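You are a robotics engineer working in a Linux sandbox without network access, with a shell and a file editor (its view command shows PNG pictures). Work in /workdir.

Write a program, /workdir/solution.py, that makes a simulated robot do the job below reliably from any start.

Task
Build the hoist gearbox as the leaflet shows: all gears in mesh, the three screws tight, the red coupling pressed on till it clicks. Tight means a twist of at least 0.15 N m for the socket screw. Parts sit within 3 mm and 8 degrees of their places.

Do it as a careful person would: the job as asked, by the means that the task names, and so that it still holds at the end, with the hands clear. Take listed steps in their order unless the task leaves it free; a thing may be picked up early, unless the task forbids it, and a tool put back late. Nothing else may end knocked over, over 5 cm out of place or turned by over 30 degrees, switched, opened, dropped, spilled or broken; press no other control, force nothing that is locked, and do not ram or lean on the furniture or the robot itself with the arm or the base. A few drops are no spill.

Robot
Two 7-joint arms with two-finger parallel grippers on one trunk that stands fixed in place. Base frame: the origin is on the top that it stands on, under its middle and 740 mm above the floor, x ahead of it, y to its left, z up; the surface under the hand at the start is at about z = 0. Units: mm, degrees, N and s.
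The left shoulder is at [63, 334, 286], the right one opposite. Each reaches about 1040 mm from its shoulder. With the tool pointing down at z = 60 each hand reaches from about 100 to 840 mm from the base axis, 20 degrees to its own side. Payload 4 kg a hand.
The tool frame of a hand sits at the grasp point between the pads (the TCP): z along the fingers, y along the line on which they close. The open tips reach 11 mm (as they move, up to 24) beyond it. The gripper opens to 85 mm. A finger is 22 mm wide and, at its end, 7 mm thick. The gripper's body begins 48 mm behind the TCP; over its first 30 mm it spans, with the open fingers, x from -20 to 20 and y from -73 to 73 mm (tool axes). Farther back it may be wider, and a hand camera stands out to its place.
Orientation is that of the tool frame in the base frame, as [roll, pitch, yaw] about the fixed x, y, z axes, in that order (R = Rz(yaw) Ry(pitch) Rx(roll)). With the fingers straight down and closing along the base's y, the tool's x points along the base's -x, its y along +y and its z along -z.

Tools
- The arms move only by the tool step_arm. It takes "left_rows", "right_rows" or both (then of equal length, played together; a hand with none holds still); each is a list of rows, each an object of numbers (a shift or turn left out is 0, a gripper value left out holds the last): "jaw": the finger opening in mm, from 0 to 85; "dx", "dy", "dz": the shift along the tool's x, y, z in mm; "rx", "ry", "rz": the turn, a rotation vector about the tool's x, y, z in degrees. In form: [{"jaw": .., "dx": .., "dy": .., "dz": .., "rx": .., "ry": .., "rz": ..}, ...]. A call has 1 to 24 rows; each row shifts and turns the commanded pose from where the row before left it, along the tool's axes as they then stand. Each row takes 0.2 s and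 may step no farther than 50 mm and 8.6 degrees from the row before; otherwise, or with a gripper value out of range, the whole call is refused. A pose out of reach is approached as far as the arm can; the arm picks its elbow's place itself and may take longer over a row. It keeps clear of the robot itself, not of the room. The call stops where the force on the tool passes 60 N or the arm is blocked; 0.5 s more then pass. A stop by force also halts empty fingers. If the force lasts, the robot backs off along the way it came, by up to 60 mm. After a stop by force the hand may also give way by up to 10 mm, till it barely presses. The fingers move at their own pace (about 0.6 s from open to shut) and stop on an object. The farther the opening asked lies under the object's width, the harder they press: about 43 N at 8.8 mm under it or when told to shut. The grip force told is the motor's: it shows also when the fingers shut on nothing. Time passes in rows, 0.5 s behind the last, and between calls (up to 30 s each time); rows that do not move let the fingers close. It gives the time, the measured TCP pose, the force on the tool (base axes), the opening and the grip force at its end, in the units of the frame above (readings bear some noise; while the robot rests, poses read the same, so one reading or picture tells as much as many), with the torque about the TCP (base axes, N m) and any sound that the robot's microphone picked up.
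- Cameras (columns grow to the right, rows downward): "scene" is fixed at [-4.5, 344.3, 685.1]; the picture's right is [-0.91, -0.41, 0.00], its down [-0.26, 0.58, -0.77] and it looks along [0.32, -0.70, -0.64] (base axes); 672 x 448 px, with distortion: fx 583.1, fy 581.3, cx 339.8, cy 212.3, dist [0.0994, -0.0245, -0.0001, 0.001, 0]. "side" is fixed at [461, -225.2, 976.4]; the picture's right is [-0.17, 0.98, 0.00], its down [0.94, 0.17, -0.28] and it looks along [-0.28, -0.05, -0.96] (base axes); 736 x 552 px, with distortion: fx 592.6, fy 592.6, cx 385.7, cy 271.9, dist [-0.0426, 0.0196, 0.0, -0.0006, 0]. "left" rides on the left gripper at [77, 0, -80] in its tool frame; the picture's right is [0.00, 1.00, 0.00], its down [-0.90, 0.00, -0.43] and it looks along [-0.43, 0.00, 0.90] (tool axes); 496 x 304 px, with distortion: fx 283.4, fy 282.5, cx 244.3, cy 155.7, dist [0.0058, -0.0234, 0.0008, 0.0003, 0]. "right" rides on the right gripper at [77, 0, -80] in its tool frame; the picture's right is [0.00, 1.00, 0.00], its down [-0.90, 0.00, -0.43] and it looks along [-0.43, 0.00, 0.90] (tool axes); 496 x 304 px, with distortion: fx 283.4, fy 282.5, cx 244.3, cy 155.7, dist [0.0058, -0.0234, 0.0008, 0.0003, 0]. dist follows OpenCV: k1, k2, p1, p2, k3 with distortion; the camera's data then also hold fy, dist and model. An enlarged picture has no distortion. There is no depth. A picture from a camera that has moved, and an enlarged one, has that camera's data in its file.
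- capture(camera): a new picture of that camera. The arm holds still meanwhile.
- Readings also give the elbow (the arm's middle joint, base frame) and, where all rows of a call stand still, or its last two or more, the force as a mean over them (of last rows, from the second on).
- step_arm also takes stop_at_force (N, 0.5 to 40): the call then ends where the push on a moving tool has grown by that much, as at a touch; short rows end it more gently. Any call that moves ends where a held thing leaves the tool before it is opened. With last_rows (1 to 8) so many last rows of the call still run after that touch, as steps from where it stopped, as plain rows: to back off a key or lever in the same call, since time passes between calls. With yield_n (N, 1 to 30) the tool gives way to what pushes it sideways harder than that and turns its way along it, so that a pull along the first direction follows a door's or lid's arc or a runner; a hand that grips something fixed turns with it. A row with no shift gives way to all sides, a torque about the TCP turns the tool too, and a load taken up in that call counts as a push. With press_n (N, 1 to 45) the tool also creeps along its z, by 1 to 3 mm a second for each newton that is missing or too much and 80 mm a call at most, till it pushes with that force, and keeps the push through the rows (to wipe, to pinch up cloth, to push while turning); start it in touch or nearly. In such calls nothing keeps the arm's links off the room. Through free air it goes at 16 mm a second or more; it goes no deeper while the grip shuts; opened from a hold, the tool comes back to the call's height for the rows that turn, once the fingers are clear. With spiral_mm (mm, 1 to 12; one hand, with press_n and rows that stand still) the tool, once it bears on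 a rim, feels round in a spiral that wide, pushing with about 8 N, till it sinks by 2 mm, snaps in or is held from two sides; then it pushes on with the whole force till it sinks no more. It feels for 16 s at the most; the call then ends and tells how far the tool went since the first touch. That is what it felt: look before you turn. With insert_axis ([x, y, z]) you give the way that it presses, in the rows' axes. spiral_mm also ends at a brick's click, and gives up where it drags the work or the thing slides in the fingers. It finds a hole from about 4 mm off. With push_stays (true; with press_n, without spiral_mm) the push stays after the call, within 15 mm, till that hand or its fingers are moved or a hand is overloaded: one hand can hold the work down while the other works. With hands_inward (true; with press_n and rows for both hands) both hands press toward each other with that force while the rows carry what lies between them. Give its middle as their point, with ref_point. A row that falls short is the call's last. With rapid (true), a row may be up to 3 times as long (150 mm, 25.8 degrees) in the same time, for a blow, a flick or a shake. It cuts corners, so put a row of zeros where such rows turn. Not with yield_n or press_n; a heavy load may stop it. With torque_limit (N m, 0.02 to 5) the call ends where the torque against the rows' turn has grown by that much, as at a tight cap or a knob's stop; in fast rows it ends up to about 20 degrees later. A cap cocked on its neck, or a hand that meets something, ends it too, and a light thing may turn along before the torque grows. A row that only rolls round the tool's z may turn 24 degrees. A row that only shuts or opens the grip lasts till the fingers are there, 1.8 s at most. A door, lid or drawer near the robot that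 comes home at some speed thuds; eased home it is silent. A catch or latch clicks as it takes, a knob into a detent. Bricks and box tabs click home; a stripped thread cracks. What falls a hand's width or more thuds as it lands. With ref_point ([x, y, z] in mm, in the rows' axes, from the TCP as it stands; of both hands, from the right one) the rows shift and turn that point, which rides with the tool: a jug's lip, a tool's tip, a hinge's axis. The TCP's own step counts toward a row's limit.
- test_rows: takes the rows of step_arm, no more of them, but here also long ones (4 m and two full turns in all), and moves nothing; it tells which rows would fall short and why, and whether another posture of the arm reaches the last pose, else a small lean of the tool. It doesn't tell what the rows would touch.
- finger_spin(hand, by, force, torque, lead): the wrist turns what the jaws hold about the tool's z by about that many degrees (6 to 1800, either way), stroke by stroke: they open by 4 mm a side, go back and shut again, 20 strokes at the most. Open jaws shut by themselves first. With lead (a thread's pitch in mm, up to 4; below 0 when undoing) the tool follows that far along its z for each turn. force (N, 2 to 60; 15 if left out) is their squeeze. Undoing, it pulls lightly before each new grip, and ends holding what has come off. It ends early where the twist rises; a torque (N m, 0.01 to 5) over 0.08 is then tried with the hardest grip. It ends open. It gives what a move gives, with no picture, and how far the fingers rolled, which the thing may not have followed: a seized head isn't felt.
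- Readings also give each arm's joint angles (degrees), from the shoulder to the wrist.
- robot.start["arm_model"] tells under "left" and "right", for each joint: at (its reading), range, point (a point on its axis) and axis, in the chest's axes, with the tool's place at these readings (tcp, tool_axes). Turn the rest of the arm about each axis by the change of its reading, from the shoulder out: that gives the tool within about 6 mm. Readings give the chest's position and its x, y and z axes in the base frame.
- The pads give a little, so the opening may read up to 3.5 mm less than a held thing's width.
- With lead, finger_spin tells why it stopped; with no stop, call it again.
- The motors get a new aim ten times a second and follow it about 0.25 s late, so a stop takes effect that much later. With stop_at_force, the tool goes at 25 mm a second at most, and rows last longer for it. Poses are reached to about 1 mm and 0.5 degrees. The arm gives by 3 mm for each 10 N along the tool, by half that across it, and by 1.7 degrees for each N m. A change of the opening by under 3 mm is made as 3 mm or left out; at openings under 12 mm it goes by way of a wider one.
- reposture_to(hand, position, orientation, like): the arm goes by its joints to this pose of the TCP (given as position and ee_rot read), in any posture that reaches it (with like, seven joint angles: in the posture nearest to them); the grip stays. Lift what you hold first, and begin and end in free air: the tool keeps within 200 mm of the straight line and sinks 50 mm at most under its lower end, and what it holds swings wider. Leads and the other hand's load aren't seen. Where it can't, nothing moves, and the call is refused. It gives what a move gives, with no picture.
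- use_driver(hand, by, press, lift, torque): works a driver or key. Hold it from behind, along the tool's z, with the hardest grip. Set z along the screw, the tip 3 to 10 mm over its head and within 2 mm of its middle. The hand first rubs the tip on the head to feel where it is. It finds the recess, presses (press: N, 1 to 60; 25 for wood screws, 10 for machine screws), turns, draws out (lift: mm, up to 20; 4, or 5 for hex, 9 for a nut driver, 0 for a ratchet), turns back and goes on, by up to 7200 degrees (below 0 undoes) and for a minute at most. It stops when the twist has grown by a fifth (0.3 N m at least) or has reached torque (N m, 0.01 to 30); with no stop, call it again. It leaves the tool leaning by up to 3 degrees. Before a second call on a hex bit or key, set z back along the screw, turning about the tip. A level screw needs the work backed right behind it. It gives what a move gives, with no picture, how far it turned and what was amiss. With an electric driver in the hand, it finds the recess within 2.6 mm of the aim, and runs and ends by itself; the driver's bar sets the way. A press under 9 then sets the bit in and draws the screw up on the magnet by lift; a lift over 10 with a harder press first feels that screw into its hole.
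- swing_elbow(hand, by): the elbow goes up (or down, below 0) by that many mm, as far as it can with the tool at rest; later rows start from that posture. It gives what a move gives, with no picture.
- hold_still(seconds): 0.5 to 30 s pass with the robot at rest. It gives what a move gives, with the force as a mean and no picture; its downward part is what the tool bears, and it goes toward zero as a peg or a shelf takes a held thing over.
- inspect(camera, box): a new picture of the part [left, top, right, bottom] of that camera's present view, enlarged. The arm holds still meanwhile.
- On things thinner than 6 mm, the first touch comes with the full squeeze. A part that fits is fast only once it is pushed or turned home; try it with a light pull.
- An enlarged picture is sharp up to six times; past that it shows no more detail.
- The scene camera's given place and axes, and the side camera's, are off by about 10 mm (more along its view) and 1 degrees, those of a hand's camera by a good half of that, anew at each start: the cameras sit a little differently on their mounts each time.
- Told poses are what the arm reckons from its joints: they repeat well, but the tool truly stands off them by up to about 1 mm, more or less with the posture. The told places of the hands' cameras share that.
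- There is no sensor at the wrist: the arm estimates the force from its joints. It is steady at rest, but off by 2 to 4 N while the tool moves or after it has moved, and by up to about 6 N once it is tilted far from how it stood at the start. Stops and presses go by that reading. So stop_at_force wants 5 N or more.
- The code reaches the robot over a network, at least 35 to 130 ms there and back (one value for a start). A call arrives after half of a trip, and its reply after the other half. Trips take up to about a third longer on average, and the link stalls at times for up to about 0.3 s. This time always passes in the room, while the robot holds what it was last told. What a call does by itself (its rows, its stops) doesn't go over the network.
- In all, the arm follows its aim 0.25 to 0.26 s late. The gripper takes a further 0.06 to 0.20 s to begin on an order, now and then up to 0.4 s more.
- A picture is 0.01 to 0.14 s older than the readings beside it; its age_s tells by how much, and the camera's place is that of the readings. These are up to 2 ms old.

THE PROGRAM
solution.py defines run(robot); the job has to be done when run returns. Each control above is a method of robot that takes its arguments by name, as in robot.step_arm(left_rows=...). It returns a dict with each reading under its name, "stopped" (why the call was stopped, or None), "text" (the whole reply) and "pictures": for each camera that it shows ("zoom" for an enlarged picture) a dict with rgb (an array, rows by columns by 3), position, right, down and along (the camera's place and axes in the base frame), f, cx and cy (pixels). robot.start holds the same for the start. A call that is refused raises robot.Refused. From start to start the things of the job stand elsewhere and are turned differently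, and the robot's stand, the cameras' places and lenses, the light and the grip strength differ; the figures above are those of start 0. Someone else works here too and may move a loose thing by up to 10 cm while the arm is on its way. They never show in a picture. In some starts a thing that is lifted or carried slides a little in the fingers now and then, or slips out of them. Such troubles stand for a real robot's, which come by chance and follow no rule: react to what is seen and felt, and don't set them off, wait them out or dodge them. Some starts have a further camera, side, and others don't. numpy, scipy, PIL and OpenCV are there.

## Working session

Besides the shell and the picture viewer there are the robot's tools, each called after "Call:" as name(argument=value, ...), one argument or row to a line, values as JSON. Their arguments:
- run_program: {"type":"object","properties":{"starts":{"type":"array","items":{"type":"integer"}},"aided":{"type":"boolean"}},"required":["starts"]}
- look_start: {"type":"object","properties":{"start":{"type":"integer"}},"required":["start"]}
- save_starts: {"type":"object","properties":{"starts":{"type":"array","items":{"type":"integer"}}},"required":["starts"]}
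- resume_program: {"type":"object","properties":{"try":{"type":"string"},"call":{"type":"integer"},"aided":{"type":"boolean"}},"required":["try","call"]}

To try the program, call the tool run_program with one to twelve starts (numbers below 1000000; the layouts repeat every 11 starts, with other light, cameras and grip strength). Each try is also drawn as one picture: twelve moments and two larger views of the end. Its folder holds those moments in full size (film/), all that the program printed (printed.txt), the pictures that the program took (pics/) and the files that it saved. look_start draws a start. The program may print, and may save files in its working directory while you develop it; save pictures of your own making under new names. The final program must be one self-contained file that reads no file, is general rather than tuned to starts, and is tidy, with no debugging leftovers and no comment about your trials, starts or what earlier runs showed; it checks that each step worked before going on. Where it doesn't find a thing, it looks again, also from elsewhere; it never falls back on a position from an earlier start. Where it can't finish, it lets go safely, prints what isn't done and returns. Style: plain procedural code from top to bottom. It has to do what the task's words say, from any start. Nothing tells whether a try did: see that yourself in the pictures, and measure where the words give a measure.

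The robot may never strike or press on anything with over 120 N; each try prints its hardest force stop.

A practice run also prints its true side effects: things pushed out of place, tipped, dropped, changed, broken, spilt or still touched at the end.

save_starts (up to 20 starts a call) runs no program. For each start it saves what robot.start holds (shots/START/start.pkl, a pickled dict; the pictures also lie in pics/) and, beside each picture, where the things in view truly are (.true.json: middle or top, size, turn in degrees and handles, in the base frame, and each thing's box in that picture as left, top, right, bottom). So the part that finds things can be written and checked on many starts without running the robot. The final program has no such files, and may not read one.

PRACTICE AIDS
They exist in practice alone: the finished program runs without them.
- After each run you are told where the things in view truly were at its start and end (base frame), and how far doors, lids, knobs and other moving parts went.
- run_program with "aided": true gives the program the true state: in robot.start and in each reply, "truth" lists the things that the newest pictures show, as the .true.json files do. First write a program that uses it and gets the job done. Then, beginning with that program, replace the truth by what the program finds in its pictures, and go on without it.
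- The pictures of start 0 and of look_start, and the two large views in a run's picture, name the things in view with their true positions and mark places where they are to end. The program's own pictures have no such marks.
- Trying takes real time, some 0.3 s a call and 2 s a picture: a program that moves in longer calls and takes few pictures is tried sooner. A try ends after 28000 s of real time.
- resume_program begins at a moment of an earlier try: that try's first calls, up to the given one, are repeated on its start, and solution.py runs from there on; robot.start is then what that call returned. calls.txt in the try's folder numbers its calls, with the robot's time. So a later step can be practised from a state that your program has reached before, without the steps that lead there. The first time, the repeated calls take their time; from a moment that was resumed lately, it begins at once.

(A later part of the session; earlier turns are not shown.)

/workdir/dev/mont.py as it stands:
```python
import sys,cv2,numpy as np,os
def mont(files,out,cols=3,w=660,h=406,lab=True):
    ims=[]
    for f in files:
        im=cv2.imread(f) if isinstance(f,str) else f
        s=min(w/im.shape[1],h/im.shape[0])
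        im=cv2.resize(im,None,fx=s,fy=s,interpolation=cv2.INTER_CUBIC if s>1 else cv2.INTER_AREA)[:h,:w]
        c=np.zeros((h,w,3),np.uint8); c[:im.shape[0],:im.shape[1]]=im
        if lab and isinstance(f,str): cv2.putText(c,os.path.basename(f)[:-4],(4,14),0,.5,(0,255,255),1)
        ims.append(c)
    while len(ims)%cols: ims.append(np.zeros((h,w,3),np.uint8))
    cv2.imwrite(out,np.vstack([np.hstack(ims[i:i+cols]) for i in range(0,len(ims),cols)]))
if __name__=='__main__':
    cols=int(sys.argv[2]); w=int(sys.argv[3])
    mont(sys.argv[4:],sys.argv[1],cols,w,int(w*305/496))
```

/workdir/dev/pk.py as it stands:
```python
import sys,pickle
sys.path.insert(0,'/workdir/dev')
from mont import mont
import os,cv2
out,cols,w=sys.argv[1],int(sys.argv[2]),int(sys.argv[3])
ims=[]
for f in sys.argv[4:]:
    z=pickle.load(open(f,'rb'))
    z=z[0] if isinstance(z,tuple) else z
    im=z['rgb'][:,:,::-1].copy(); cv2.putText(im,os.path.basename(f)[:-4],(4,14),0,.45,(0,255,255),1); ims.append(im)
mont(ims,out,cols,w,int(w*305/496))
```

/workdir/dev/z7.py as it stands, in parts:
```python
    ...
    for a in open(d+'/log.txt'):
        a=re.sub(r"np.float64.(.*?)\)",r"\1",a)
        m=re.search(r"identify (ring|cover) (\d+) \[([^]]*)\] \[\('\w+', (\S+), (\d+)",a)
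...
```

```bash
cd /workdir; cat src/b_motion.py; cat dev/t_all.py dev/t_drop.py dev/sum.py
```

```text
# ---------------------------------------------------------------- the hand and the room round it
# side: the bearing of the hand camera from the tool. lean: the tool's tilt about the jaws' closing line,
# above 0 with the camera on top. A part is a dict of its kind, shape, position p and axes R.

WRIST_LENGTH, ELBOW_FOLD = 309.0, 250.0  # TCP to wrist; the least distance of wrist and shoulder
TRUNK = [(0, 0, 0, 48, 107), (48, 0, 0, 36, 107), (-12, 0, 0, 20, 500)]  # its foot, bracket and pole, as rings


def hand_axes(side, lean=0.0):
    return yawed(side) @ turn([0, -lean, 0]) @ np.diag([1.0, -1.0, -1.0])


def side_of(R):
    return bearing(R[:, 1]) + 90


def tool(hand='right'):
    reading = S['reading']
    return (np.array(reading[hand + '_position'], float),
            Rotation.from_euler('xyz', reading[hand + '_ee_rot'], degrees=True).as_matrix())


def finger_tip(opening):
    """How far the finger tips reach beyond the TCP."""
    return 24.0 - 57 + np.sqrt(57 ** 2 - (opening / 2 - 5.5) ** 2)


def azimuth(p):
    return bearing(p - S['shoulder'])


def beside_base(radius, around, z):
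    return S['shoulder'] * [1, 1, 0] + radius * heading(around) + z * UP


def twist_of(p, R):
    """About the angle of the arm's last joint in this pose."""
    return wrap(side_of(R) - azimuth(p))


def wrist_room(p, R):
    """How much farther the wrist is from the shoulder than the folded elbow allows."""
    return np.linalg.norm(p - WRIST_LENGTH * R[:, 2] - S['shoulder']) - ELBOW_FOLD


def in_reach(p, R):
    """Whether the joints allow the pose, with the wrist and elbow well away from the trunk and the other arm."""
    aside = azimuth(p - WRIST_LENGTH * R[:, 2]) - azimuth(p)
    return wrist_room(p, R) > 6 and abs(twist_of(p, R)) < 130 and (aside < 15 or azimuth(p) + 2 * aside < 100)


def box_points(spans, spacing):
    """Points along the edges of a box."""
    axes = [np.linspace(a, b, int(abs(b - a) / spacing) + 2) for a, b in spans]
    grid = np.stack(np.meshgrid(*axes), -1).reshape(-1, 3)
    return grid[np.isclose(grid[:, :, None], spans).any(2).sum(1) >= 2]


def hand_points(narrow, wide):
    """Points on the hand, in the tool frame, that take in the fingers from the one opening to the other."""
    tip, inner, outer = finger_tip(narrow), narrow / 2, wide / 2
    finger = np.vstack([box_points([(-11, 11), (inner, outer + 7.5), (tip - 11, tip)], 5),
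                        box_points([(-11, 11), (inner, outer + 13.5), (tip - 36, tip - 11)], 9),
                        box_points([(-20, 20), (inner, outer + 31), (-78, tip - 36)], 14)])
    return np.vstack([finger, finger * [1, -1, 1], box_points([(-20, 20), (-20, 20), (-55, -48)], 7),
                      box_points([(-56, 40), (-40, 40), (-170, -55)], 16),
                      box_points([(40, 102), (-22, 22), (-112, -76)], 12),
                      box_points([(-36, 36), (-36, 36), (-WRIST_LENGTH, -170)], 30)])


def pose_of(part):
    return part['p'], part['R']


def part_points(shape):
    """Points round a part's foot, in its own frame."""
    return np.vstack([circle(outer, 0, (x, y, 0))[::3, :3] for x, y, _, outer, _ in shape['solids']])


def solids(without=None, doubt=0.0):
    """The known things as upright rings (x, y, inner radius, outer radius, top), the arm's own column first.
    Loose parts are widened by the doubt, since someone may have moved them."""
    rings = [(*S['shoulder'][:2], 0, 52, 300), *TRUNK]
    for part in S['parts']:
        if part is not without:
            for x, y, inner, outer, top in part['shape']['solids']:
                middle = part['p'] + part['R'] @ [x, y, top]
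                extra = 0 if part['home'] else doubt
                rings.append((*middle[:2], inner - extra, outer + extra, middle[2]))
    return np.array(rings)


def clearances(points, rings):
    """Each point's distance from the rings."""
    r = flat(points[:, None, :2] - rings[:, :2])
    sideways = np.maximum(r - rings[:, 3], np.where(rings[:, 2] > 0, rings[:, 2] - r, -np.inf))
    return np.maximum(sideways, points[:, 2:] - rings[:, 4]).min(1)


def hand_clearance(points, rings):
    """The hand's distance from the rings, and from the leaflet that leans back behind the farthest part."""
    return min(clearances(points, rings).min(), (S['far edge'] + 0.5 * points[:, 2] - points[:, 0]).min())


# ---------------------------------------------------------------- moving the arm

def rows_along(start, poses):
    """Rows that lead through the poses, in the steps that the arm takes. Also gives the pose where they end."""
    rows, (p, R) = [], start
    for p_next, R_next in poses:
        shift, rotation = np.round(R.T @ (p_next - p), 1), np.round(turn_of(R.T @ R_next), 2)
        rows.append(dict(zip(('dx', 'dy', 'dz', 'rx', 'ry', 'rz'), map(float, np.r_[shift, rotation]))))
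        p, R = p + R @ shift, R @ turn(rotation)
    return rows, (p, R)


def between(start, end, step, angle=8.0):
    (p0, R0), (p1, R1) = start, end
    rotation = turn_of(R1 @ R0.T)
    count = max(1, int(np.ceil(max(np.linalg.norm(p1 - p0) / step, np.linalg.norm(rotation) / angle))))
    return [(p0 + (p1 - p0) * t, turn(rotation * t) @ R0) for t in np.arange(1, count + 1) / count]


def has_slipped():
    return S['held'] and S['reading']['right_opening'] < S['held']['width'] - 4.5


def play(robot, poses, jaws=(), **options):
    """Runs the right hand through the poses. Gives why it was stopped, or None."""
    for first in range(0, len(poses), 24):
        rows, end = rows_along(S['aim'], poses[first:first + 24])
        for row, jaw in zip(rows, jaws[first:]):
            if jaw is not None:
                row['jaw'] = float(jaw)
        reading = S['reading'] = robot.step_arm(right_rows=rows, **options)
        S['aim'] = tool() if reading['stopped'] or 'press_n' in options else end
        S['clicked'] |= 'snap' in reading['text'] or 'click' in reading['text']
        note_reply(reading, options)  #dbg
        if has_slipped():
            raise Retry('it slipped out of the fingers')
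        if reading['stopped']:
            return reading['stopped']
    return None


def move(robot, p, R=None, step=25.0, **options):
    return play(robot, between(S['aim'], (p, S['aim'][1] if R is None else R), step), **options)


def rise(robot, height, step=15.0):
    return move(robot, S['aim'][0] + height * UP, step=step)


def set_jaws(robot, opening):
    play(robot, [S['aim']], [opening])
    return S['reading']['right_opening']


def swing(start, end, step):
    """Poses that lead straight across, but round the arm's base, so that no joint meets its limit."""
    r0, r1 = radii = [flat(p - S['shoulder']) for p, _ in (start, end)]
    ends = np.array([np.r_[azimuth(p), p[2], twist_of(p, R),
                           turn_of(yawed(-azimuth(p)) @ R @ hand_axes(twist_of(p, R)).T)] for p, R in (start, end)])
    last_joint = S['reading']['right_joint angles'][6]
    ends[0, 2] = last_joint + wrap(ends[0, 2] - last_joint)
    span = ends[1] - ends[0]
    length = np.linalg.norm([r1 - r0, np.radians(span[0]) * max(radii), span[1]])
    count = max(1, int(np.ceil(max(length / step, np.linalg.norm([span[0] + span[2], *span[3:]]) / 7.5))))
    poses = [start]
    for t in np.arange(1, count) / count:
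        around, z, twist, *tilted = ends[0] + span * t
        whole, done, left = np.array([1, t, 1 - t]) * np.sinc(span[0] / 180 * np.array([1, t, 1 - t]))
        radius = max(min(radii), r0 * r1 * whole / (r0 * done + r1 * left))
        p, R = beside_base(radius, around, z), yawed(around) @ turn(tilted) @ hand_axes(twist)
        while wrist_room(p, R) < 3:
            p = p + 2 * heading(around)
        poses += between(poses[-1], (p, R), min(48, 1.4 * step), 8.4)
    return (poses + between(poses[-1], end, min(48, 1.4 * step), 8.4))[1:]


def cross(robot, p, R, jaws=None):
    """Goes up as far as the things on the way make it needful, and across until the hand is over the pose."""
    held, (p0, R0), opening = S['held'], S['aim'], S['reading']['right_opening']
    hand = hand_points(*sorted([opening, opening if jaws is None else jaws]))
    load = part_points(held['shape']) @ held['in hand'][1].T + held['in hand'][0] if held else hand[:1]
    rings, step = solids(held, 100)[1:], 26 if held else 45
    for height in np.arange(min(p0[2], p[2]), 330, 6):
        start, end = (np.r_[p0[:2], max(p0[2], height)], R0), (np.r_[p[:2], max(p[2], height)], R)
        clouds = (np.vstack([hand, load]) @ Rq.T + q for q, Rq in [start] + swing(start, end, 15))
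        if all(cloud[:, 2].min() > 22 and clearances(cloud, rings).min() > 8 for cloud in clouds):
            break
    up = between(S['aim'], start, step / 2)
    check_arrival(play(robot, up + swing(start, end, step), [None] * len(up) + [jaws]), end[0])


def come_down(robot, p, R):
    if S['aim'][0][2] > p[2] + 0.5:
        check_arrival(move(robot, p, R, 5, stop_at_force=14), p)
    if np.linalg.norm(tool()[0] - p) > 2 and not S['held']:
        S['aim'] = tool()
        move(robot, p, R)


def check_arrival(stopped, p):
    if stopped or np.linalg.norm(tool()[0] - p) > 8:
        S['stale'] = True
        raise Retry(f'the hand did not get to its place ({stopped})')


def travel(robot, p, R, jaws=None):
    cross(robot, p, R, jaws)
    come_down(robot, p, R)


def settle(robot, p, R, point, within):
    """Comes down to the pose, and anew until this point of the tool frame is measured near enough to its place.
    Gives False if something is in the way."""
    R_aim, wanted, lags = R @ tool()[1].T @ S['aim'][1], p + R @ point, []
    for _ in range(5):
        lags.append(S['aim'][0] - tool()[0] + (S['aim'][1] - tool()[1]) @ point)
        p_aim = wanted + np.mean(lags[1:] or lags, 0) - R_aim @ point
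        poses = between(S['aim'], (p_aim + 6 * UP, R_aim), 12) + [(p_aim + z * UP, R_aim) for z in (6, 3, 0)]
        if play(robot, poses, stop_at_force=14):
            return False
        if flat(wanted - tool()[0] - tool()[1] @ point) < within:
            break
    return True


def mind_elbow(robot, limit=50):
    """Brings the elbow back over the arm, high up and aside, if it has wandered off or the wrist has flipped over."""
    for radius, z, lean in ((330, 300, 12), (430, 240, 35), (500, 260, 55)):
        joints = S['reading']['right_joint angles']
        if (abs(joints[2]) > limit or abs(joints[4]) > 100) and not S['held']:
            p, R = beside_base(radius, -45, z), hand_axes(-45, lean)
            with contextlib.suppress(Retry):
                travel(robot, p, R)
            if tool()[0][2] > 200:
                with contextlib.suppress(robot.Refused):
                    S['reading'] = robot.reposture_to(
                        hand='right', position=p.tolist(), like=[-45, -5, 0, 114, 0, 59, 0],
                        orientation=Rotation.from_matrix(R).as_euler('xyz', degrees=True).tolist())
                    note_reply(S['reading'], 'reposture')  #dbg
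                    limit = 50
            S['aim'] = tool()


def park_left_arm(robot):
    p, R = tool('left')
    shoulder = np.array(robot.start['arm_model']['left']['point'][0]) * [1, 1, 0]
    around = bearing(p - shoulder)
    poses = [(p, R)]
    for t in np.linspace(0.25, 1, 4):
        goal = shoulder + 330 * heading(around + (30 - around) * t) + 390 * UP
        poses += between(poses[-1], (goal, yawed((30 - around) * t) @ R), 45)
    rows, _ = rows_along(poses[0], poses[1:])
    for first in range(0, len(rows), 24):
        S['reading'] = robot.step_arm(left_rows=rows[first:first + 24])


_run = run
def run(robot):
    global get_ready, build
    robot = _Proxy(robot); t = _time.time()
    try:
        if _resume():
            S.setdefault('clicked', False)
            get_ready = lambda robot: None
            build = assemble
        _run(robot)
    except Exception:
        print(_tb.format_exc()[-400:])
    print(round(_time.time() - t), round(_time.process_time()))
_bring_over = bring_over
_PLAN = []
def bring_over(robot, seat, yaws, entry, release):
    part = S['held']
    if not _PLAN:
        rng = np.random.default_rng(int(abs(S['mount'][0]) * 1000))
        pool = [('bush', 1), ('bush', 3), ('ring', 0), ('planet', 0), ('planet', 2), ('sun', 0), ('cover', 0), ('screw', 1), ('coupling', 0)]
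        _PLAN.extend([rng, [pool[i] for i in rng.choice(len(pool), 3, replace=False)]])
        note('PLAN', _PLAN[1])
    key = (part['kind'], len(parts_of(part['kind'], True)))
    if key in _PLAN[1]:
        _PLAN[1].remove(key); rng = _PLAN[0]
        pose = best_pose([tool_for(np.r_[seat[:2], release], yawed(yaw)) for yaw in yaws], part, 5, -1)
        goal = np.r_[seat[:2], entry + 3], joined(pose, part['in hand'])[1]
        off = unit((held_pose()[0] - seat) * [1, 1, 0]) * rng.uniform(3, 50)
        cross(robot, tool_for(*goal)[0] + 6 * UP + off, pose[1])
        note('FORCED', key, off, held_pose()[0])
        set_jaws(robot, part['width'] + 12)
        rise(robot, 25)
        set_jaws(robot, 0)
    return _bring_over(robot, seat, yaws, entry, release)
_run = run
def run(robot):
    global get_ready, build
    robot = _Proxy(robot); t = _time.time()
    try:
        if _resume():
            S.setdefault('clicked', False)
            get_ready = lambda robot: None
            build = assemble
        _run(robot)
    except Exception:
        print(_tb.format_exc()[-400:])
    print(round(_time.time() - t), round(_time.process_time()))
"""sum.py RUN : one short account per start"""
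import sys,glob,re
for d in sorted(glob.glob(f'/workdir/runs/{int(sys.argv[1]):03d}_start*'),key=lambda d:int(d.split('start')[1])):
    L=open(d+'/log.txt').read().splitlines()
    cps=[l.split()[3] for l in L if 'CHECKPOINT' in l]
    print('==',d.split('/')[-1],'last',cps[-1] if cps else None,'|',open(d+'/printed.txt').read().strip().replace('\n',' | ')[-200:])
    last=''
    for l in L:
        if 'CHECKPOINT' in l: last=l.split()[3]
        m=re.search(r'in hand (\w+) (\d+) ([\d.]+) \[([^]]*)\] \[([^]]*)\]',l)
        odd=m and (float(m.group(3))<0.55 or max(abs(float(x)) for x in m.group(4).split())>1.5)
        m2=re.search(r'pressed (\w+) (\S+)',l)
        if "measured " in l and "pose" not in l or "RETRY" in l or 'FORCED' in l or 'SHOVE' in l or 'DROPPED' in l or odd or (m2 and abs(float(m2.group(2)))>2.5 and m2.group(1)!='coupling') or 'thud' in l or 'wiggle' in l and 'wiggle 0.50' not in l: print('    ',last,l[:140])
```

```bash
cd /workdir; cat src/e_handle.py
```

```text
# ---------------------------------------------------------------- handling the parts

JAW_ROOM = 8.0  # how much wider than a part the jaws open
GIVE = 0.36  # mm that the arm gives for each N


def held_pose():
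    return joined(tool(), S['held']['in hand'])


def tool_for(p, R):
    """The tool's pose that puts the held part at this pose."""
    return joined((p, R), inverse(S['held']['in hand']))


def best_pose(poses, part, room=JAW_ROOM, least=0.5, opening=None):
    """Of these tool poses the one that is in reach and has most room, with the least lean and twist; or None.
    After tries that went wrong, chance has a say, so that the same is not tried again and again."""
    opening = part['shape']['width'] if opening is None else opening
    hand, rings = hand_points(opening, opening + room), solids(part)
    best, best_merit = None, -np.inf
    for p, R in poses:
        cost = abs(twist_of(p, R)) / 60 + tilt(-R) / 5 + 10 * abs(R[2, 1]) + S['tries'] * S['dice'].random()
        if 6 - cost > best_merit and in_reach(p, R):
            gap = hand_clearance(hand @ R.T + p, rings)
            if gap > least and min(gap, 6) - cost > best_merit:
                best, best_merit = (p, R), min(gap, 6) - cost
    return best


def grips(part, leans=(0,), shifts=((0, 0),)):
    """The tool poses in which the part can be gripped: gears on a tooth, the cover with two lugs in view.
    The shifts move the pads aside and up."""
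    shape = part['shape']
    first, step = shape.get('sides', (0, 10))
    for lean, side, (x, y), (aside, up) in itertools.product(leans, np.arange(first, first + 359, step),
                                                             shape.get('aside', [(0, 0)]), shifts):
        slant = 11 * np.sin(np.radians(lean))
        height = min(up, shape.get('spare', up)) + abs(slant) + (3 if lean and shape['grip'] < 10 else shape['grip'])
        yield tips_at(part, yawed(side) @ [x + aside + 0.8 * slant, y, height], hand_axes(side, lean))


def tips_at(part, p, R):
    """The tool's pose that brings the finger tips to this pose in the part's frame."""
    return joined(pose_of(part), (p - finger_tip(part['shape']['width']) * R[:, 2], R))


def next_stance(shape):
    """The frame that a toppled part has once it is turned, in its present frame."""
    return joined(body_of(shape), inverse(body_of(shape['becomes'])))


def pinches(part):
    """The grips for turning a toppled part: the wrist leans towards the side that is to come on top."""
    shape = part['shape']
    (x, z), lean = shape['pinch'], tilt(next_stance(shape)[1]) / 2 + 5
    poses = [tips_at(part, x * heading(yaw) + z * UP, hand_axes(yaw + 180, lean))
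             for yaw in range(0, 360, shape['pitch'] or 10)]
    return [pose for pose in poses if abs(twist_of(*pose)) > 90]


def is_hidden(part):
    """Whether another thing stands between the hand camera and the part."""
    sight = np.linspace(part['p'] + 2 * UP, tool()[0] + tool()[1] @ S['lens']['offset'], 60)
    return clearances(sight, solids(part)).min() < 0


def pick(robot, part, grip, room=JAW_ROOM):
    """Looks at the part once more, grips it and lifts it a little."""
    shape = part['shape']
    above = shape['height'] - shape['grip']
    travel(robot, grip[0] + (above + 24) * UP, grip[1], shape['width'] + room)
    seen = examine(robot, shape, *pose_of(part), 6, sway=12 if 'sides' in shape else 180)
    if not seen and not is_hidden(part):
        raise Retry('it is no longer where it was')
    pose = seen[:2] if seen else pose_of(part)
    on_part = joined(inverse((part['p'], part['R'] if 'sides' in shape else pose[1])), grip)
    part['p'], part['R'] = pose
    p, R = joined(pose, on_part)
    if settle(robot, p + (above + 4) * UP, R, inverse(on_part)[0], 0.8):
        move(robot, S['aim'][0] + (p[2] - tool()[0][2]) * UP, step=5, stop_at_force=9)
    if tool()[0][2] > p[2] + 4:
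        rise(robot, above)
        raise Retry('the fingers met something')
    before = tool()  #dbg
    opening = set_jaws(robot, 0)
    note('grip', name(shape), 'lean', tilt(-R), 'twist', twist_of(p, R), 'off', (before[0] - p) @ R, (tool()[0] - p) @ R, opening)  #dbg
    if not shape['width'] - 4 < opening < shape['width'] + 1.5:
        set_jaws(robot, shape['width'] + room)
        rise(robot, above)
        raise Retry('the grip missed')
    offset, axes = joined(inverse(tool()), pose)
    offset[1] = inverse(on_part)[0][1]
    part['in hand'], part['from'], part['width'], S['held'] = (offset, axes), tool(), opening, part
    rise(robot, 12, 5)


def let_go(robot, room=JAW_ROOM):
    part, shape = S['held'], S['held']['shape']
    part['p'], part['R'] = held_pose()
    S['held'] = None
    set_jaws(robot, shape['width'] + room)
    rise(robot, shape['height'] - shape['grip'] + 24, 10)


def grip_holds(robot):
    """Measures how the held part sits in the fingers. Gives False if it has slid in them."""
    part, shape, (p, R) = S['held'], S['held']['shape'], held_pose()
    view = close_look(robot, shape, p, 3)
    slack = (9, 9, 0.02 if shape['radius'] < 10 else 0.2, 0.2, 0.2, 9)
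    _, p_seen, R_seen = locate(view, shape, p, R, 3, slack, sway=12)
    share = agreement([view], shape, p_seen, R_seen, 0.15)
    note('in hand', part['kind'], view['n'], share, (p_seen - p) @ tool()[1], turn_of(R_seen @ R.T) @ tool()[1])  #dbg
    if share < 0.52 or np.linalg.norm(p_seen - p) > 1.9:
        return False
    part['in hand'] = joined(inverse(tool()), (p_seen, R_seen))
    return True


def put_back(robot):
    """Returns the held part to where it stood, minding that it may hang lower in the fingers now."""
    part, shape, (p, R) = S['held'], S['held']['shape'], S['held']['from']
    slide = shape['height'] - shape['grip']
    part['in hand'] = joined(inverse(tool()), (held_pose()[0] - slide * UP, held_pose()[1]))
    travel(robot, p + (slide + 22) * UP, R)
    settle(robot, p + (slide + 16) * UP, R, np.zeros(3), 0.4)
    push(robot, slide + 17, 8)
    let_go(robot)


def ease_off(robot):
    if tool()[0][2] - S['aim'][0][2] > 1.5:
        rise(robot, tool()[0][2] - S['aim'][0][2] - 0.5)


def push(robot, depth, force):
    """Goes down by the depth, or until the push has grown to the force."""
    move(robot, S['aim'][0] - depth * UP, step=2.5, stop_at_force=force)
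    note('push', force, bool(S['reading']['stopped']), held_pose()[0] if S['held'] else tool()[0], S['reading']['right_wrist_force'])  #dbg
    ease_off(robot)


def bear_down(robot, force):
    """From a touch, keeps up about this push for some seconds, since a tight fit gives only slowly."""
    pose = S['aim'][0] - GIVE * force * UP, S['aim'][1]
    play(robot, between(S['aim'], pose, 2.5) + [pose] * 36)
    note('bear', force, tool()[0], S['reading']['right_wrist_force'])  #dbg
    ease_off(robot)


def foot_height():
    return held_pose()[0][2]


def free_spots(part, nearest=270):
    """Places among the known things, no nearer to the arm's base than given; first the roomy, near and central ones."""
    spots = np.array([beside_base(radius, around, 0)
                      for radius in range(nearest, 380, 8) for around in np.arange(-90, 110, 1.5)])
    spots = spots[[off_table(spot) < 0 for spot in spots]]
    rings = solids(part)
    rings[:, 2], rings[:, 4] = 0, 300
    room = clearances(spots, rings) - part['shape']['radius']
    way = flat(spots - part['p']) + 2 * flat(spots[:, :2] - S['table'].mean(0))
    way += 250 * S['tries'] * np.sin(spots @ S['dice'].normal(0, 0.03, 3))
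    return spots[np.argsort(0.02 * way - np.minimum(room, 30))[:len(spots) // 4:5]]


def turning_places(part):
    """Poses on the table at which the hand can turn this part, if it has toppled."""
    if 'pinch' not in part['shape']:
        return []
    places = (dict(part, p=spot, R=yawed(yaw)) for spot in free_spots(part, 180) for yaw in range(0, 360, 10))
    roomy = (pose_of(place) for place in places if best_pose(pinches(place), part, least=3))
    return list(itertools.islice(roomy, 200))


def set_down(robot):
    """Puts the held part on a free place of the table; a toppled one, if it can, so that it can be turned there."""
    part = S['held']
    choices = [[place] for place in turning_places(part)]
    choices += [[(spot, yawed(yaw)) for yaw in range(0, 360, 10)]
                for spot in [*free_spots(part), *free_spots(part, 180)]]
    for places in choices:
        pose = best_pose([tool_for(*place) for place in places], part, least=3)
        if pose:
            travel(robot, pose[0] + 25 * UP, pose[1])
            push(robot, foot_height() + 1.5, 8)
            if foot_height() > 3.5 and grip_holds(robot):
                raise Retry('something is in the way')
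            let_go(robot)
            part['p'][2], part['R'] = 0, yawed(bearing(part['R'][:, 0]))
            return
    raise Retry('there is no free place on the table')


def turn_up(robot, part):
    """Gives a toppled part a quarter turn towards upright, if it lies so that the hand can do that."""
    grip = 'pinch' in part['shape'] and best_pose(pinches(part), part)
    if grip:
        part['R'] = yawed(side_of(grip[1]) + 180 - bearing(part['R'][:, 0])) @ part['R']
        pick(robot, part, grip)
        rise(robot, 20, 10)
        part['in hand'], part['shape'] = joined(part['in hand'], next_stance(part['shape'])), part['shape']['becomes']
        set_down(robot)
    return bool(grip)


def move_out(robot, parts):
    """Moves one of these parts to a free place, with whatever grip there is room for.
    For a toppled part those grips come first in which it can be brought to a place for turning it."""
    leans = (0, -10, 10, -20, 20, -28, 28, -36, 36, -44, 44)
    for asides, ups, room in (([0], [0], JAW_ROOM), ([0, -6, 6], [0, 3], 5), ([0, -4, 4, -8.5, 8.5], [0, 6], 4)):
        for part in parts:
            poses = list(grips(part, leans, itertools.product(asides, ups)))
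            shifts = [joined(place, inverse(pose_of(part))) for place in turning_places(part)[::7]]
            handy = [pose for pose in poses
                     if sum(in_reach(*joined(shift, pose)) for shift in shifts) > len(shifts) / 4]
            grip = best_pose(handy, part, room) or best_pose(poses, part, room)
            if grip:
                pick(robot, part, grip, room)
                set_down(robot)
                return True
    return False


def shove(robot, part):
    """Pushes a part that leaves no room for a grip a little way towards more room, with shut fingers."""
    outline, rings = part_points(part['shape']) @ part['R'].T + 4 * UP, solids(part)
    ways = [heading(angle) for angle in np.arange(0, 360, 15) + 15 * S['dice'].random()]
    rooms = [sum(clearances(part['p'] + outline + far * way, rings).min() for far in (4, 8, 12)) for way in ways]
    for _, way in ranked(zip(rooms, ways)):
        tips = part['p'] + ((outline @ way).min() - 13) * way
        axes = [hand_axes(bearing(way) + side, lean) for side in range(0, 360, 90) for lean in (0, -20, 20)]
        poses = [(tips + (4 + tilt(-R) / 5) * UP - finger_tip(0) * R[:, 2], R) for R in axes]
        pose = best_pose(poses, None, 0, opening=0)
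        if pose:
            travel(robot, *pose, 0)
            note('SHOVE', name(part['shape']), part['p'], bearing(way))  #dbg
            move(robot, pose[0] + 18 * way, step=2, stop_at_force=8)
            move(robot, *pose)
            return


def take(robot, kind):
    """Takes a loose part of this kind in an upright grip. One that has toppled, is tilted or stands too near the arm
    or another part is set right first. One that has fallen on the housing comes before the others."""
    if S['stale'] or kind in missing_kinds():
        survey_again(robot)
    if kind in missing_kinds():
        raise Retry(f'a {kind} was not found')
    for _ in range(9):
        mind_elbow(robot)
        loose = sorted(parts_of(kind, False), key=lambda part: -flat(part['p'] - S['shoulder']) - 100 * part['p'][2])
        loose = [part for part in loose if flat(part['p'] - S['housing']['p']) < 100] or loose
        part = next((part for part in loose
                     if part['shape'] is KINDS[kind] and tilt(part['R']) < 5 and best_pose(grips(part), part)), None)
        if part:
            pick(robot, part, best_pose(grips(part), part))
            return part
        if not turn_up(robot, loose[0]) and not move_out(robot, loose[:1]):
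            reach = loose[0]['shape']['radius'] + 40
            if not move_out(robot, [other for other in S['parts'] if not other['home'] and other['kind'] != 'screw'
                                    and flat(other['p'] - loose[0]['p']) < other['shape']['radius'] + reach]):
                shove(robot, loose[0])
                break
    raise Retry('there is no room to grip it')


def bring_over(robot, seat, yaws, entry, release):
    """Carries the held part over its seat, with its foot just above entry. release is its height when let go."""
    part = S['held']
    pose = best_pose([tool_for(np.r_[seat[:2], release], yawed(yaw)) for yaw in yaws], part, 5, -1)
    if not pose:
        raise Failed('the hand has no room at its place')
    goal = np.r_[seat[:2], entry + 3], joined(pose, part['in hand'])[1]
    cross(robot, tool_for(*goal)[0] + 6 * UP, pose[1])
    if not grip_holds(robot):
        raise Retry('it has slid in the fingers')
    come_down(robot, tool_for(*goal)[0] + 6 * UP, pose[1])
    settle(robot, *tool_for(*goal), part['in hand'][0], 0.35)
    note('over', held_pose()[0] - goal[0], turn_of(held_pose()[1] @ goal[1].T))  #dbg
    return goal


def wiggle(robot, goal, size, twist, force):
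    """Circles and twists the held part about its goal under a steady push."""
    p = np.r_[goal[0][:2], foot_height()]
    poses = [(p + size * heading(60 * i), yawed(twist * np.sin(i * np.pi / 4)) @ goal[1]) for i in range(15)]
    play(robot, [tool_for(*pose) for pose in poses + [(p, goal[1])]], press_n=force)
    note('wiggle', size, held_pose()[0], S['reading']['right_wrist_force'])  #dbg


def work_in(robot, goal, bite, release, twist, force):
    """Lowers the held part to release: gently, feeling for the way in, and with the force once it is below bite."""
    push(robot, foot_height() - release + 0.6, 8)
    for size in (0.5, 1.0, 1.5, 2.0, 3.0):
        if foot_height() > bite:
            wiggle(robot, goal, size, size * twist, 7)
            push(robot, foot_height() - release + 0.6, 8)
    if release + 1.2 < foot_height() <= bite:
        push(robot, foot_height() - release + GIVE * force, force)
    return foot_height() <= bite


def height_over_seat(robot, part, seat):
    """Looks how far a part that was let go stands over its seat. Gives None if it is not there."""
    shape = part['shape']
    view = close_look(robot, shape, seat + 4 * UP, 6)
    _, p, R = locate(view, shape, seat, yawed(bearing(part['R'][:, 0])), 1.5, (9, 9, 0.3, 0, 0, 9),
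                     np.outer(np.arange(0, 19, 2), UP), 18)
    ray = p + shape['edges'][:, 2].mean() * UP - view['eye']
    p = p + ray * ((seat - p)[:2] @ ray[:2]) / flat(ray) ** 2
    leans, slack = ((-2.5, 0, 2.5), 9) if part['kind'] == 'sun' else ((0,), 0.2)
    share, p, R = ranked(fit([view], shape, p, turn([x, y, 0]) @ R, (0.05, 0.05, 9, slack, slack, 9),
                             (1.8, 1.2, 0.7, 0.45, 0.3)[part['kind'] != 'sun':]) for x in leans for y in leans)[0]
    note('seated', part['kind'], view['n'], share, p - seat, turn_of(R))  #dbg
    if share < shape['proof'] or flat(p - seat) > 2:
        return None
    part['p'], part['R'] = p, R
    return p[2] - seat[2]


def press_down(robot, part, seat, force):
    """Pushes on the part's top with the finger tips. Gives the height over its seat at which it then stands."""
    (opening, level), above = part['shape']['press'], part['p'][2] - seat[2]
    home = seat + (level + finger_tip(opening)) * UP
    pose = best_pose([(home, hand_axes(side)) for side in range(0, 360, 10)], part, 0, -1, opening)
    if not pose:
        raise Retry('the fingers have no room to press on it')
    travel(robot, home + (above + 12) * UP, pose[1], opening)
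    settle(robot, home + (above + 3) * UP, pose[1], np.zeros(3), 0.7)
    push(robot, above + 4 + GIVE * force, force)
    height, before = tool()[0][2] - home[2], np.inf
    while 1.1 < height < before - 0.5:
        bear_down(robot, force + 8)
        height, before = tool()[0][2] - home[2], height
    note('pressed', part['kind'], height)  #dbg
    rise(robot, part['shape']['height'] - level + 25)
    part['p'] = seat + max(height, 0) * UP
    return height
```

```bash
cd /workdir; cat src/f_steps.py
```

```text
# ---------------------------------------------------------------- the leaflet's steps

STROKE, THREAD_PITCH, SCREW_OPENING = 24.0, 1.25, 17.0
TIGHT = 0.22  # N m; the 0.15 asked for and a margin for the reading's noise


def on_housing(radius, angle, z):
    return S['housing']['p'] + S['housing']['R'] @ (radius * heading(angle)) + z * UP


def free_seat(kind, places):
    """The first of these places (radius, angle) on the housing that has no part of this kind yet."""
    return on_housing(*places[len(parts_of(kind, True))], FLOOR)


def left_on_seat(robot, kind, seat):
    """The part that a try which went wrong has left on this seat all the same, or None."""
    for part in parts_of(kind, False):
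        if flat(part['p'] - seat) < 25 and part['shape'] is KINDS[kind]:
            side = bearing(seat - S['housing']['p']) if kind == 'screw' else azimuth(seat)
            travel(robot, seat + (part['shape']['height'] + 65) * UP, hand_axes(side), 60)
            if height_over_seat(robot, part, seat) is not None:
                S['stale'] = False
                return None if part.pop('amiss', False) else part
    return None


def set_on_seat(robot, kind, seat, yaws, entry, bite, release, twist, force):
    """Fetches a part and lets it go on its seat, turned to one of the yaws. entry, bite and release are the heights of
    its foot where it first meets the work, where it is surely on its way in, and where it is let go."""
    part = left_on_seat(robot, kind, seat)
    if not part:
        part = take(robot, kind)
        if not work_in(robot, bring_over(robot, seat, yaws, entry, release), bite, release, twist, force):
            raise Retry('it does not go in')
        let_go(robot, 5)
    return part


def put_in(robot, kind, seat, yaws, entry, bite, release, twist=0.0, force=30):
    """Sets a part on its seat, and presses on it until it is seen or felt to be home."""
    part, felt = set_on_seat(robot, kind, seat, yaws, entry, bite, release, twist, force), None
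    for force in (30, 40, 40, 40, None):
        height = height_over_seat(robot, part, seat)
        if height is None and (force != 30 or 'press' not in KINDS[kind]):
            raise Retry('it is not at its place')
        slant = 0.7 * KINDS[kind]['height'] * flat(part['R'][:, 2])
        off = np.inf if height is None else max(height if felt is None else felt - 0.5, slant)
        last = force is None or 'press' not in KINDS[kind]
        if off < (1.8 if last else 1.0) and (release == FLOOR or felt is not None):
            return part
        if last:
            part['amiss'] = True
            raise Retry('it does not go home')
        felt = abs(press_down(robot, part, seat, force))


def check_turn(part, yaws, limit):
    """Has a seated part put on anew if it is turned from its place, as after a slide in the fingers."""
    if np.abs(wrap(bearing(part['R'][:, 0]) - yaws)).min() > limit:
        part['amiss'] = True
        raise Retry('it is turned from its place')


def fit_bush(robot):
    seat = free_seat('bush', [(0, 0), (PIN_CIRCLE, 0), (PIN_CIRCLE, 120), (PIN_CIRCLE, 240)])
    return put_in(robot, 'bush', seat, range(0, 360, 10), PIN_TOP, 30, FLOOR)


def fit_ring(robot):
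    return put_in(robot, 'ring', on_housing(0, 0, FLOOR), range(0, 360, 4), 22, 19, FLOOR, 1.0)


def fit_planet(robot):
    """Puts a planet on its bush, turned so that it meshes with the ring."""
    seat = free_seat('planet', [(PIN_CIRCLE, 0), (PIN_CIRCLE, 120), (PIN_CIRCLE, 240)])
    towards = bearing(seat - S['housing']['p'])
    yaw = towards - 24 * ((towards - bearing(parts_of('ring')[0]['R'][:, 0])) * 42 / 360 + 0.5)
    return put_in(robot, 'planet', seat, yaw + np.arange(0, 360, 24), 34, 31, 27, 3.0, 12)


def fit_sun(robot):
    """Puts the sun gear shaft in the middle, turned so that it meshes with the three planets."""
    phases = []
    for planet in parts_of('planet'):
        towards = bearing(planet['p'] - S['housing']['p'])
        phases.append(towards - 30 * (0.5 - (towards + 180 - bearing(planet['R'][:, 0])) / 24))
    yaw = bearing(sum(heading(12 * phase) for phase in phases)) / 12
    note('sun phases', wrap(np.array(phases) - yaw, 30))  #dbg
    return put_in(robot, 'sun', on_housing(0, 0, FLOOR), yaw + np.arange(0, 360, 30), PIN_TOP, 31, FLOOR, 4.0, 38)


def fit_cover(robot):
    yaws = bearing(S['housing']['R'][:, 0]) + np.array([60, 180, 300])
    part = put_in(robot, 'cover', on_housing(0, 0, FLOOR), yaws, SHAFT_TOP, 19, FLOOR, 0.5)
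    check_turn(part, yaws, 1)
    return part


def screw_grip(seat, height, angle):
    """The tool's pose on a screw that stands so high over its seat; at angle 0 the fingers face away from the cover."""
    side = bearing(seat - S['housing']['p']) + angle
    lift = max(height, 0.3) + KINDS['screw']['grip'] + finger_tip(KINDS['screw']['width'])
    return seat + lift * UP + SCREW_ASIDE * heading(side), hand_axes(side)


def drive_screw(robot, seat, height):
    """Turns the screw in by short strokes, since the cover leaves the fingers little room, and follows it down."""
    poses, jaws, sink = [], [], THREAD_PITCH * STROKE / 180
    for _ in range(int(np.clip(height / sink + 6, 6, 24))):
        poses += [screw_grip(seat, height, STROKE * end) for end in (-1, 0, 1, 1, 1, 0)]
        height -= sink
        poses += [screw_grip(seat, height, -STROKE)] * 2
        jaws += [SCREW_OPENING, None, None, None, 0, None, None, None]
    move(robot, *poses[0])
    play(robot, poses, jaws, rapid=True)
    set_jaws(robot, SCREW_OPENING)


def screw_twist(robot, seat):
    """One slow stroke. Gives the greatest twist in N m, from the torque reading and from how far the wrist gives."""
    move(robot, *screw_grip(seat, 0, STROKE))
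    slack, twists = turn_of(tool()[1] @ S['aim'][1].T)[2], []
    set_jaws(robot, 0)
    for angle in np.linspace(STROKE, -STROKE, 11)[1:]:
        move(robot, *screw_grip(seat, 0, angle))
        give = turn_of(tool()[1] @ S['aim'][1].T)[2] - slack
        twists.append((S['reading']['right_torque'][2] + give / 1.7) / 2)
    set_jaws(robot, SCREW_OPENING)
    note('twists', slack, np.array(twists))  #dbg
    return np.convolve(twists, [0.5, 0.5]).max()


def fit_screw(robot):
    """Sets a screw in its hole and turns it with the fingers until its head is down and the twist shows it tight."""
    seat = free_seat('screw', [(SCREW_CIRCLE, 60), (SCREW_CIRCLE, 180), (SCREW_CIRCLE, 300)])
    part = left_on_seat(robot, 'screw', seat)
    if part:
        travel(robot, *screw_grip(part['p'] * [1, 1, 0] + FLOOR * UP, part['p'][2] - FLOOR, 0), SCREW_OPENING)
    else:
        part = take(robot, 'screw')
        yaw = bearing(seat - S['housing']['p']) + bearing(held_pose()[1][:, 0]) - side_of(tool()[1])
        goal = bring_over(robot, seat, [yaw], LUG_TOP, BOSS_TOP)
        if not work_in(robot, goal, LUG_TOP - 4, BOSS_TOP - 0.5, 0, 8):
            raise Retry('it does not go in')
        move(robot, *screw_grip(seat, foot_height() - FLOOR - 0.8, -STROKE))
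        part['p'], part['R'] = held_pose()
        S['held'] = None
        set_jaws(robot, SCREW_OPENING)
    for _ in range(12):
        height = height_over_seat(robot, part, seat)
        if height is None:
            rise(robot, 20)
            height = height_over_seat(robot, part, seat)
        if height is None:
            raise Retry('it is not in its hole')
        seat = np.r_[part['p'][:2], FLOOR]
        if height < 2.8 and screw_twist(robot, seat) > TIGHT:
            rise(robot, 35)
            return part
        drive_screw(robot, seat, height)
    raise Failed('it does not get tight')


def fit_coupling(robot):
    """Sets the coupling on the shaft and presses it until it is down and has clicked."""
    seat, yaws = on_housing(0, 0, COUPLING_SEAT), bearing(S['housing']['R'][:, 0]) + np.array([0, 120, 240])
    S['clicked'] &= S['tries'] > 0
    part = set_on_seat(robot, 'coupling', seat, yaws, SHAFT_TOP, SHAFT_TOP - 4, COUPLING_SEAT + 4, 0, 12)
    if height_over_seat(robot, part, seat) is None:
        raise Retry('it is not at its place')
    check_turn(part, yaws, 6)
    for _ in range(3):
        if press_down(robot, part, seat, 40) < 1.5 and S['clicked']:
            return part
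    raise Failed('it did not click')


STEPS = dict(bush=fit_bush, ring=fit_ring, planet=fit_planet, sun=fit_sun, cover=fit_cover, screw=fit_screw,
             coupling=fit_coupling)


def recover(robot):
    """Gets clear of the work after a try that went wrong, and empties the hand."""
    S['aim'], S['stale'] = tool(), True
    if has_slipped():
        note('DROPPED', S['held']['kind'], tool()[0])  #dbg
        S['held']['p'], S['held']['R'] = held_pose()
        S['held'] = None
        checkpoint('drop' + str(S['reading']['time_s']))  #dbg
    rise(robot, 30, 6)
    if S['held']:
        put_back(robot)


def with_retries(robot, step):
    why = None
    for tries in range(9):
        S['tries'] = tries
        try:
            if why:
                recover(robot)
            return step(robot)
        except Retry as trouble:
            why = trouble
            note('RETRY', why)  #dbg
    raise Failed(why)


def stand_back(robot):
    """Puts down what is still held and takes the hand away from the work."""
    if S['held']:
        recover(robot)
    travel(robot, *lookouts()[1], 85)


def build(robot):
    with_retries(robot, find_housing)
    with_retries(robot, calibrate)
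    with_retries(robot, survey)
    checkpoint('survey')  #dbg
    assemble(robot)


def assemble(robot):
    for kind, step in STEPS.items():
        while len(parts_of(kind, True)) < KINDS[kind]['count']:
            with_retries(robot, step)['home'] = True
            checkpoint(kind + str(len(parts_of(kind, True))))  #dbg


def run(robot):
    get_ready(robot)
    try:
        build(robot)
        print('The gearbox is built.')
    except Exception as why:  # whatever stops the work, the hand is emptied and taken clear below
        print(f'Stopped: {why}. Not fitted:',
              ', '.join(kind for kind in STEPS if len(parts_of(kind, True)) < KINDS[kind]['count']))
    try:
        with_retries(robot, stand_back)
    except (Failed, robot.Refused) as why:
        print(f'The hand could not be taken clear: {why}.')
```

```bash
cd /workdir; grep -n "identify\|measured\|RETRY\|DROPPED" runs/043_start76/log.txt | sed 's/np.float64//g' | cut -c1-190 | head -50; python3 dev/pk.py v/m.png 3 600 runs/043_start76/v104.pkl runs/043_start76/v120.pkl runs/043_start76/v147.pkl runs/043_start76/v165.pkl runs/043_start76/v191.pkl runs/043_start76/v207.pkl
```

```text
35:[100 t161] RETRY it is no longer where it was
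53:[143 t217] identify bush 69 [ 263.49 -388.92    8.21] [('bush', 0.92, 0), ('bush', 0.82, 23), ('bush~0', 0.49, 1), ('bush~0', 0.49, 35)]
54:[145 t228] measured bush 70 0.95 [ 263.56 -388.81   -0.03] -3.31 0.00
87:   #242 stopped in row 14 (right hand): the held thing left the tool; the commanded pose is now the measured one
88:[242 t390] RETRY it slipped out of the fingers
89:[242 t390] DROPPED ring [ 368.5 -305.1   96.8]
102:[282 t451] identify ring 104 [ 368.6 -305.4   28. ] [('ring', 0.34, 15), ('ring', 0.31, 12), ('ring', 0.29, 33), ('ring', 0.29, 17)]
103:[285 t459] identify ring 105 [ 342.99 -337.22   10.  ] [('ring', 0.18, 45), ('ring', 0.17, 83), ('ring', 0.17, 14), ('ring', 0.15, 48)]
104:[287 t464] identify ring 106 [ 331.66 -326.41   10.  ] [('ring', 0.17, 45), ('ring', 0.17, 12), ('ring', 0.17, 30), ('ring', 0.16, 30)]
105:[289 t468] identify ring 107 [ 314.29 -311.85   10.  ] [('ring', 0.2, 29), ('ring', 0.19, 30), ('ring', 0.19, 45), ('ring', 0.18, 47)]
106:[291 t476] identify ring 108 [ 404.12 -369.39   10.  ] [('ring', 0.19, 29), ('ring', 0.19, 45), ('ring', 0.19, 31), ('ring', 0.18, 89)]
107:[293 t486] identify ring 109 [254.81 -89.89  28.  ] [('ring', 0.38, 13), ('ring', 0.38, 7), ('ring', 0.37, 18), ('ring', 0.36, 25)]
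108:[295 t491] identify ring 110 [253.6  -82.17  41.61] [('ring', 0.39, 26), ('ring', 0.36, 5), ('ring', 0.34, 29), ('ring', 0.34, 9)]
109:[297 t500] measured ring 111 0.31 [253.5  -86.06  10.65] -3.26 4.33
110:[322 t551] identify ring 120 [ 368.6 -305.4   28. ] [('ring', 0.34, 17), ('ring', 0.33, 8), ('ring', 0.32, 11), ('ring', 0.32, 29)]
111:[324 t559] identify ring 121 [254.81 -89.89  28.  ] [('ring', 0.38, 18), ('ring', 0.37, 12), ('ring', 0.37, 16), ('ring', 0.37, 21)]
112:[324 t559] RETRY a ring was not found
129:[368 t625] identify ring 147 [ 368.6 -305.4   28. ] [('ring', 0.42, 8), ('ring', 0.41, 14), ('ring', 0.38, 28), ('ring', 0.37, 12)]
130:[370 t633] identify ring 148 [ 357.08 -317.78   51.33] [('ring', 0.39, 16), ('ring', 0.37, 17), ('ring', 0.37, 27), ('ring', 0.34, 3)]
131:[372 t643] measured ring 149 0.24 [ 360.79 -315.36   41.5 ] -8.59 16.15
132:[374 t652] identify ring 150 [ 333.26 -327.84   10.  ] [('ring', 0.19, 44), ('ring', 0.16, 30), ('ring', 0.16, 28), ('ring', 0.16, 31)]
133:[376 t657] identify ring 151 [ 330.29 -342.67   10.  ] [('ring', 0.22, 44), ('ring', 0.21, 45), ('ring', 0.17, 79), ('ring', 0.17, 29)]
134:[378 t660] identify ring 152 [ 313.89 -311.28   10.  ] [('ring', 0.18, 30), ('ring', 0.18, 46), ('ring', 0.17, 46), ('ring', 0.16, 4)]
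135:[380 t666] identify ring 153 [ 401.57 -368.6    10.  ] [('ring', 0.18, 45), ('ring', 0.18, 29), ('ring', 0.18, 17), ('ring', 0.17, 31)]
136:[382 t674] identify ring 154 [254.81 -89.89  28.  ] [('ring', 0.41, 20), ('ring', 0.39, 11), ('ring', 0.37, 4), ('ring', 0.37, 16)]
137:[384 t680] identify ring 155 [261.71 -89.93  43.22] [('ring', 0.45, 1), ('ring', 0.41, 26), ('ring', 0.35, 9), ('ring', 0.33, 25)]
138:[386 t690] measured ring 156 0.28 [253.65 -89.98   9.54] 9.06 9.08
139:[413 t750] identify ring 165 [ 368.6 -305.4   28. ] [('ring', 0.42, 15), ('ring', 0.38, 27), ('ring', 0.38, 17), ('ring', 0.38, 13)]
140:[416 t759] identify ring 166 [254.81 -89.89  28.  ] [('ring', 0.39, 13), ('ring', 0.39, 31), ('ring', 0.38, 1), ('ring', 0.38, 15)]
141:[416 t759] RETRY a ring was not found
157:[462 t840] identify ring 191 [ 368.6 -305.4   28. ] [('ring', 0.33, 1), ('ring', 0.33, 13), ('ring', 0.33, 35), ('ring', 0.33, 13)]
158:[464 t847] identify ring 192 [ 332.14 -326.61   10.  ] [('ring', 0.17, 46), ('ring', 0.17, 46), ('ring', 0.16, 31), ('ring', 0.16, 46)]
159:[466 t852] identify ring 193 [ 328.81 -341.24   10.  ] [('ring', 0.2, 45), ('ring', 0.18, 31), ('ring', 0.17, 70), ('ring', 0.17, 31)]
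160:[468 t857] identify ring 194 [ 314.72 -312.42   10.  ] [('ring', 0.18, 45), ('ring', 0.18, 43), ('ring', 0.18, 44), ('ring', 0.18, 45)]
161:[470 t864] identify ring 195 [ 402.6  -368.03   10.  ] [('ring', 0.2, 30), ('ring', 0.18, 45), ('ring', 0.18, 44), ('ring', 0.18, 12)]
162:[472 t872] identify ring 196 [254.81 -89.89  28.  ] [('ring', 0.4, 2), ('ring', 0.37, 9), ('ring', 0.35, 26), ('ring', 0.34, 19)]
163:[474 t878] identify ring 197 [253.35 -86.44  23.35] [('ring', 0.41, 25), ('ring', 0.37, 6), ('ring', 0.34, 11), ('ring', 0.3, 27)]
164:[476 t884] measured ring 198 0.29 [249.04 -83.78  27.69] 10.58 33.09
165:[496 t923] identify ring 207 [ 368.6 -305.4   28. ] [('ring', 0.36, 16), ('ring', 0.33, 2), ('ring', 0.33, 35), ('ring', 0.32, 13)]
166:[498 t930] identify ring 208 [ 359.41 -317.27   54.59] [('ring', 0.31, 32), ('ring', 0.3, 16), ('ring', 0.3, 11), ('ring', 0.3, 13)]
167:[500 t938] identify ring 209 [254.81 -89.89  28.  ] [('ring', 0.38, 7), ('ring', 0.38, 25), ('ring', 0.38, 11), ('ring', 0.37, 15)]
168:[500 t938] RETRY a ring was not found
187:[543 t990] identify ring 237 [ 368.6 -305.4   28. ] [('ring', 0.44, 10), ('ring', 0.44, 12), ('ring', 0.42, 15), ('ring', 0.42, 27)]
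188:[545 t997] identify ring 238 [ 357.52 -316.6    48.81] [('ring', 0.19, 30), ('ring', 0.19, 30), ('ring', 0.18, 17), ('ring', 0.18, 18)]
189:[547 t1003] identify ring 239 [ 331.9  -326.27   10.  ] [('ring', 0.21, 47), ('ring', 0.18, 45), ('ring', 0.18, 45), ('ring', 0.17, 45)]
190:[549 t1008] identify ring 240 [ 328.48 -341.19   10.  ] [('ring', 0.21, 45), ('ring', 0.2, 44), ('ring', 0.2, 44), ('ring', 0.2, 14)]
191:[551 t1014] identify ring 241 [ 314.22 -311.1    10.  ] [('ring', 0.18, 45), ('ring', 0.17, 45), ('ring', 0.16, 68), ('ring', 0.16, 46)]
192:[553 t1020] identify ring 242 [ 403.79 -368.34   10.  ] [('ring', 0.2, 44), ('ring', 0.2, 43), ('ring', 0.2, 45), ('ring', 0.19, 45)]
193:[555 t1028] identify ring 243 [254.81 -89.89  28.  ] [('ring', 0.41, 4), ('ring', 0.39, 16), ('ring', 0.39, 28), ('ring', 0.38, 26)]
194:[557 t1034] identify ring 244 [256.49 -90.76  16.4 ] [('ring', 0.38, 1), ('ring', 0.35, 28), ('ring', 0.33, 13), ('ring', 0.31, 14)]
```

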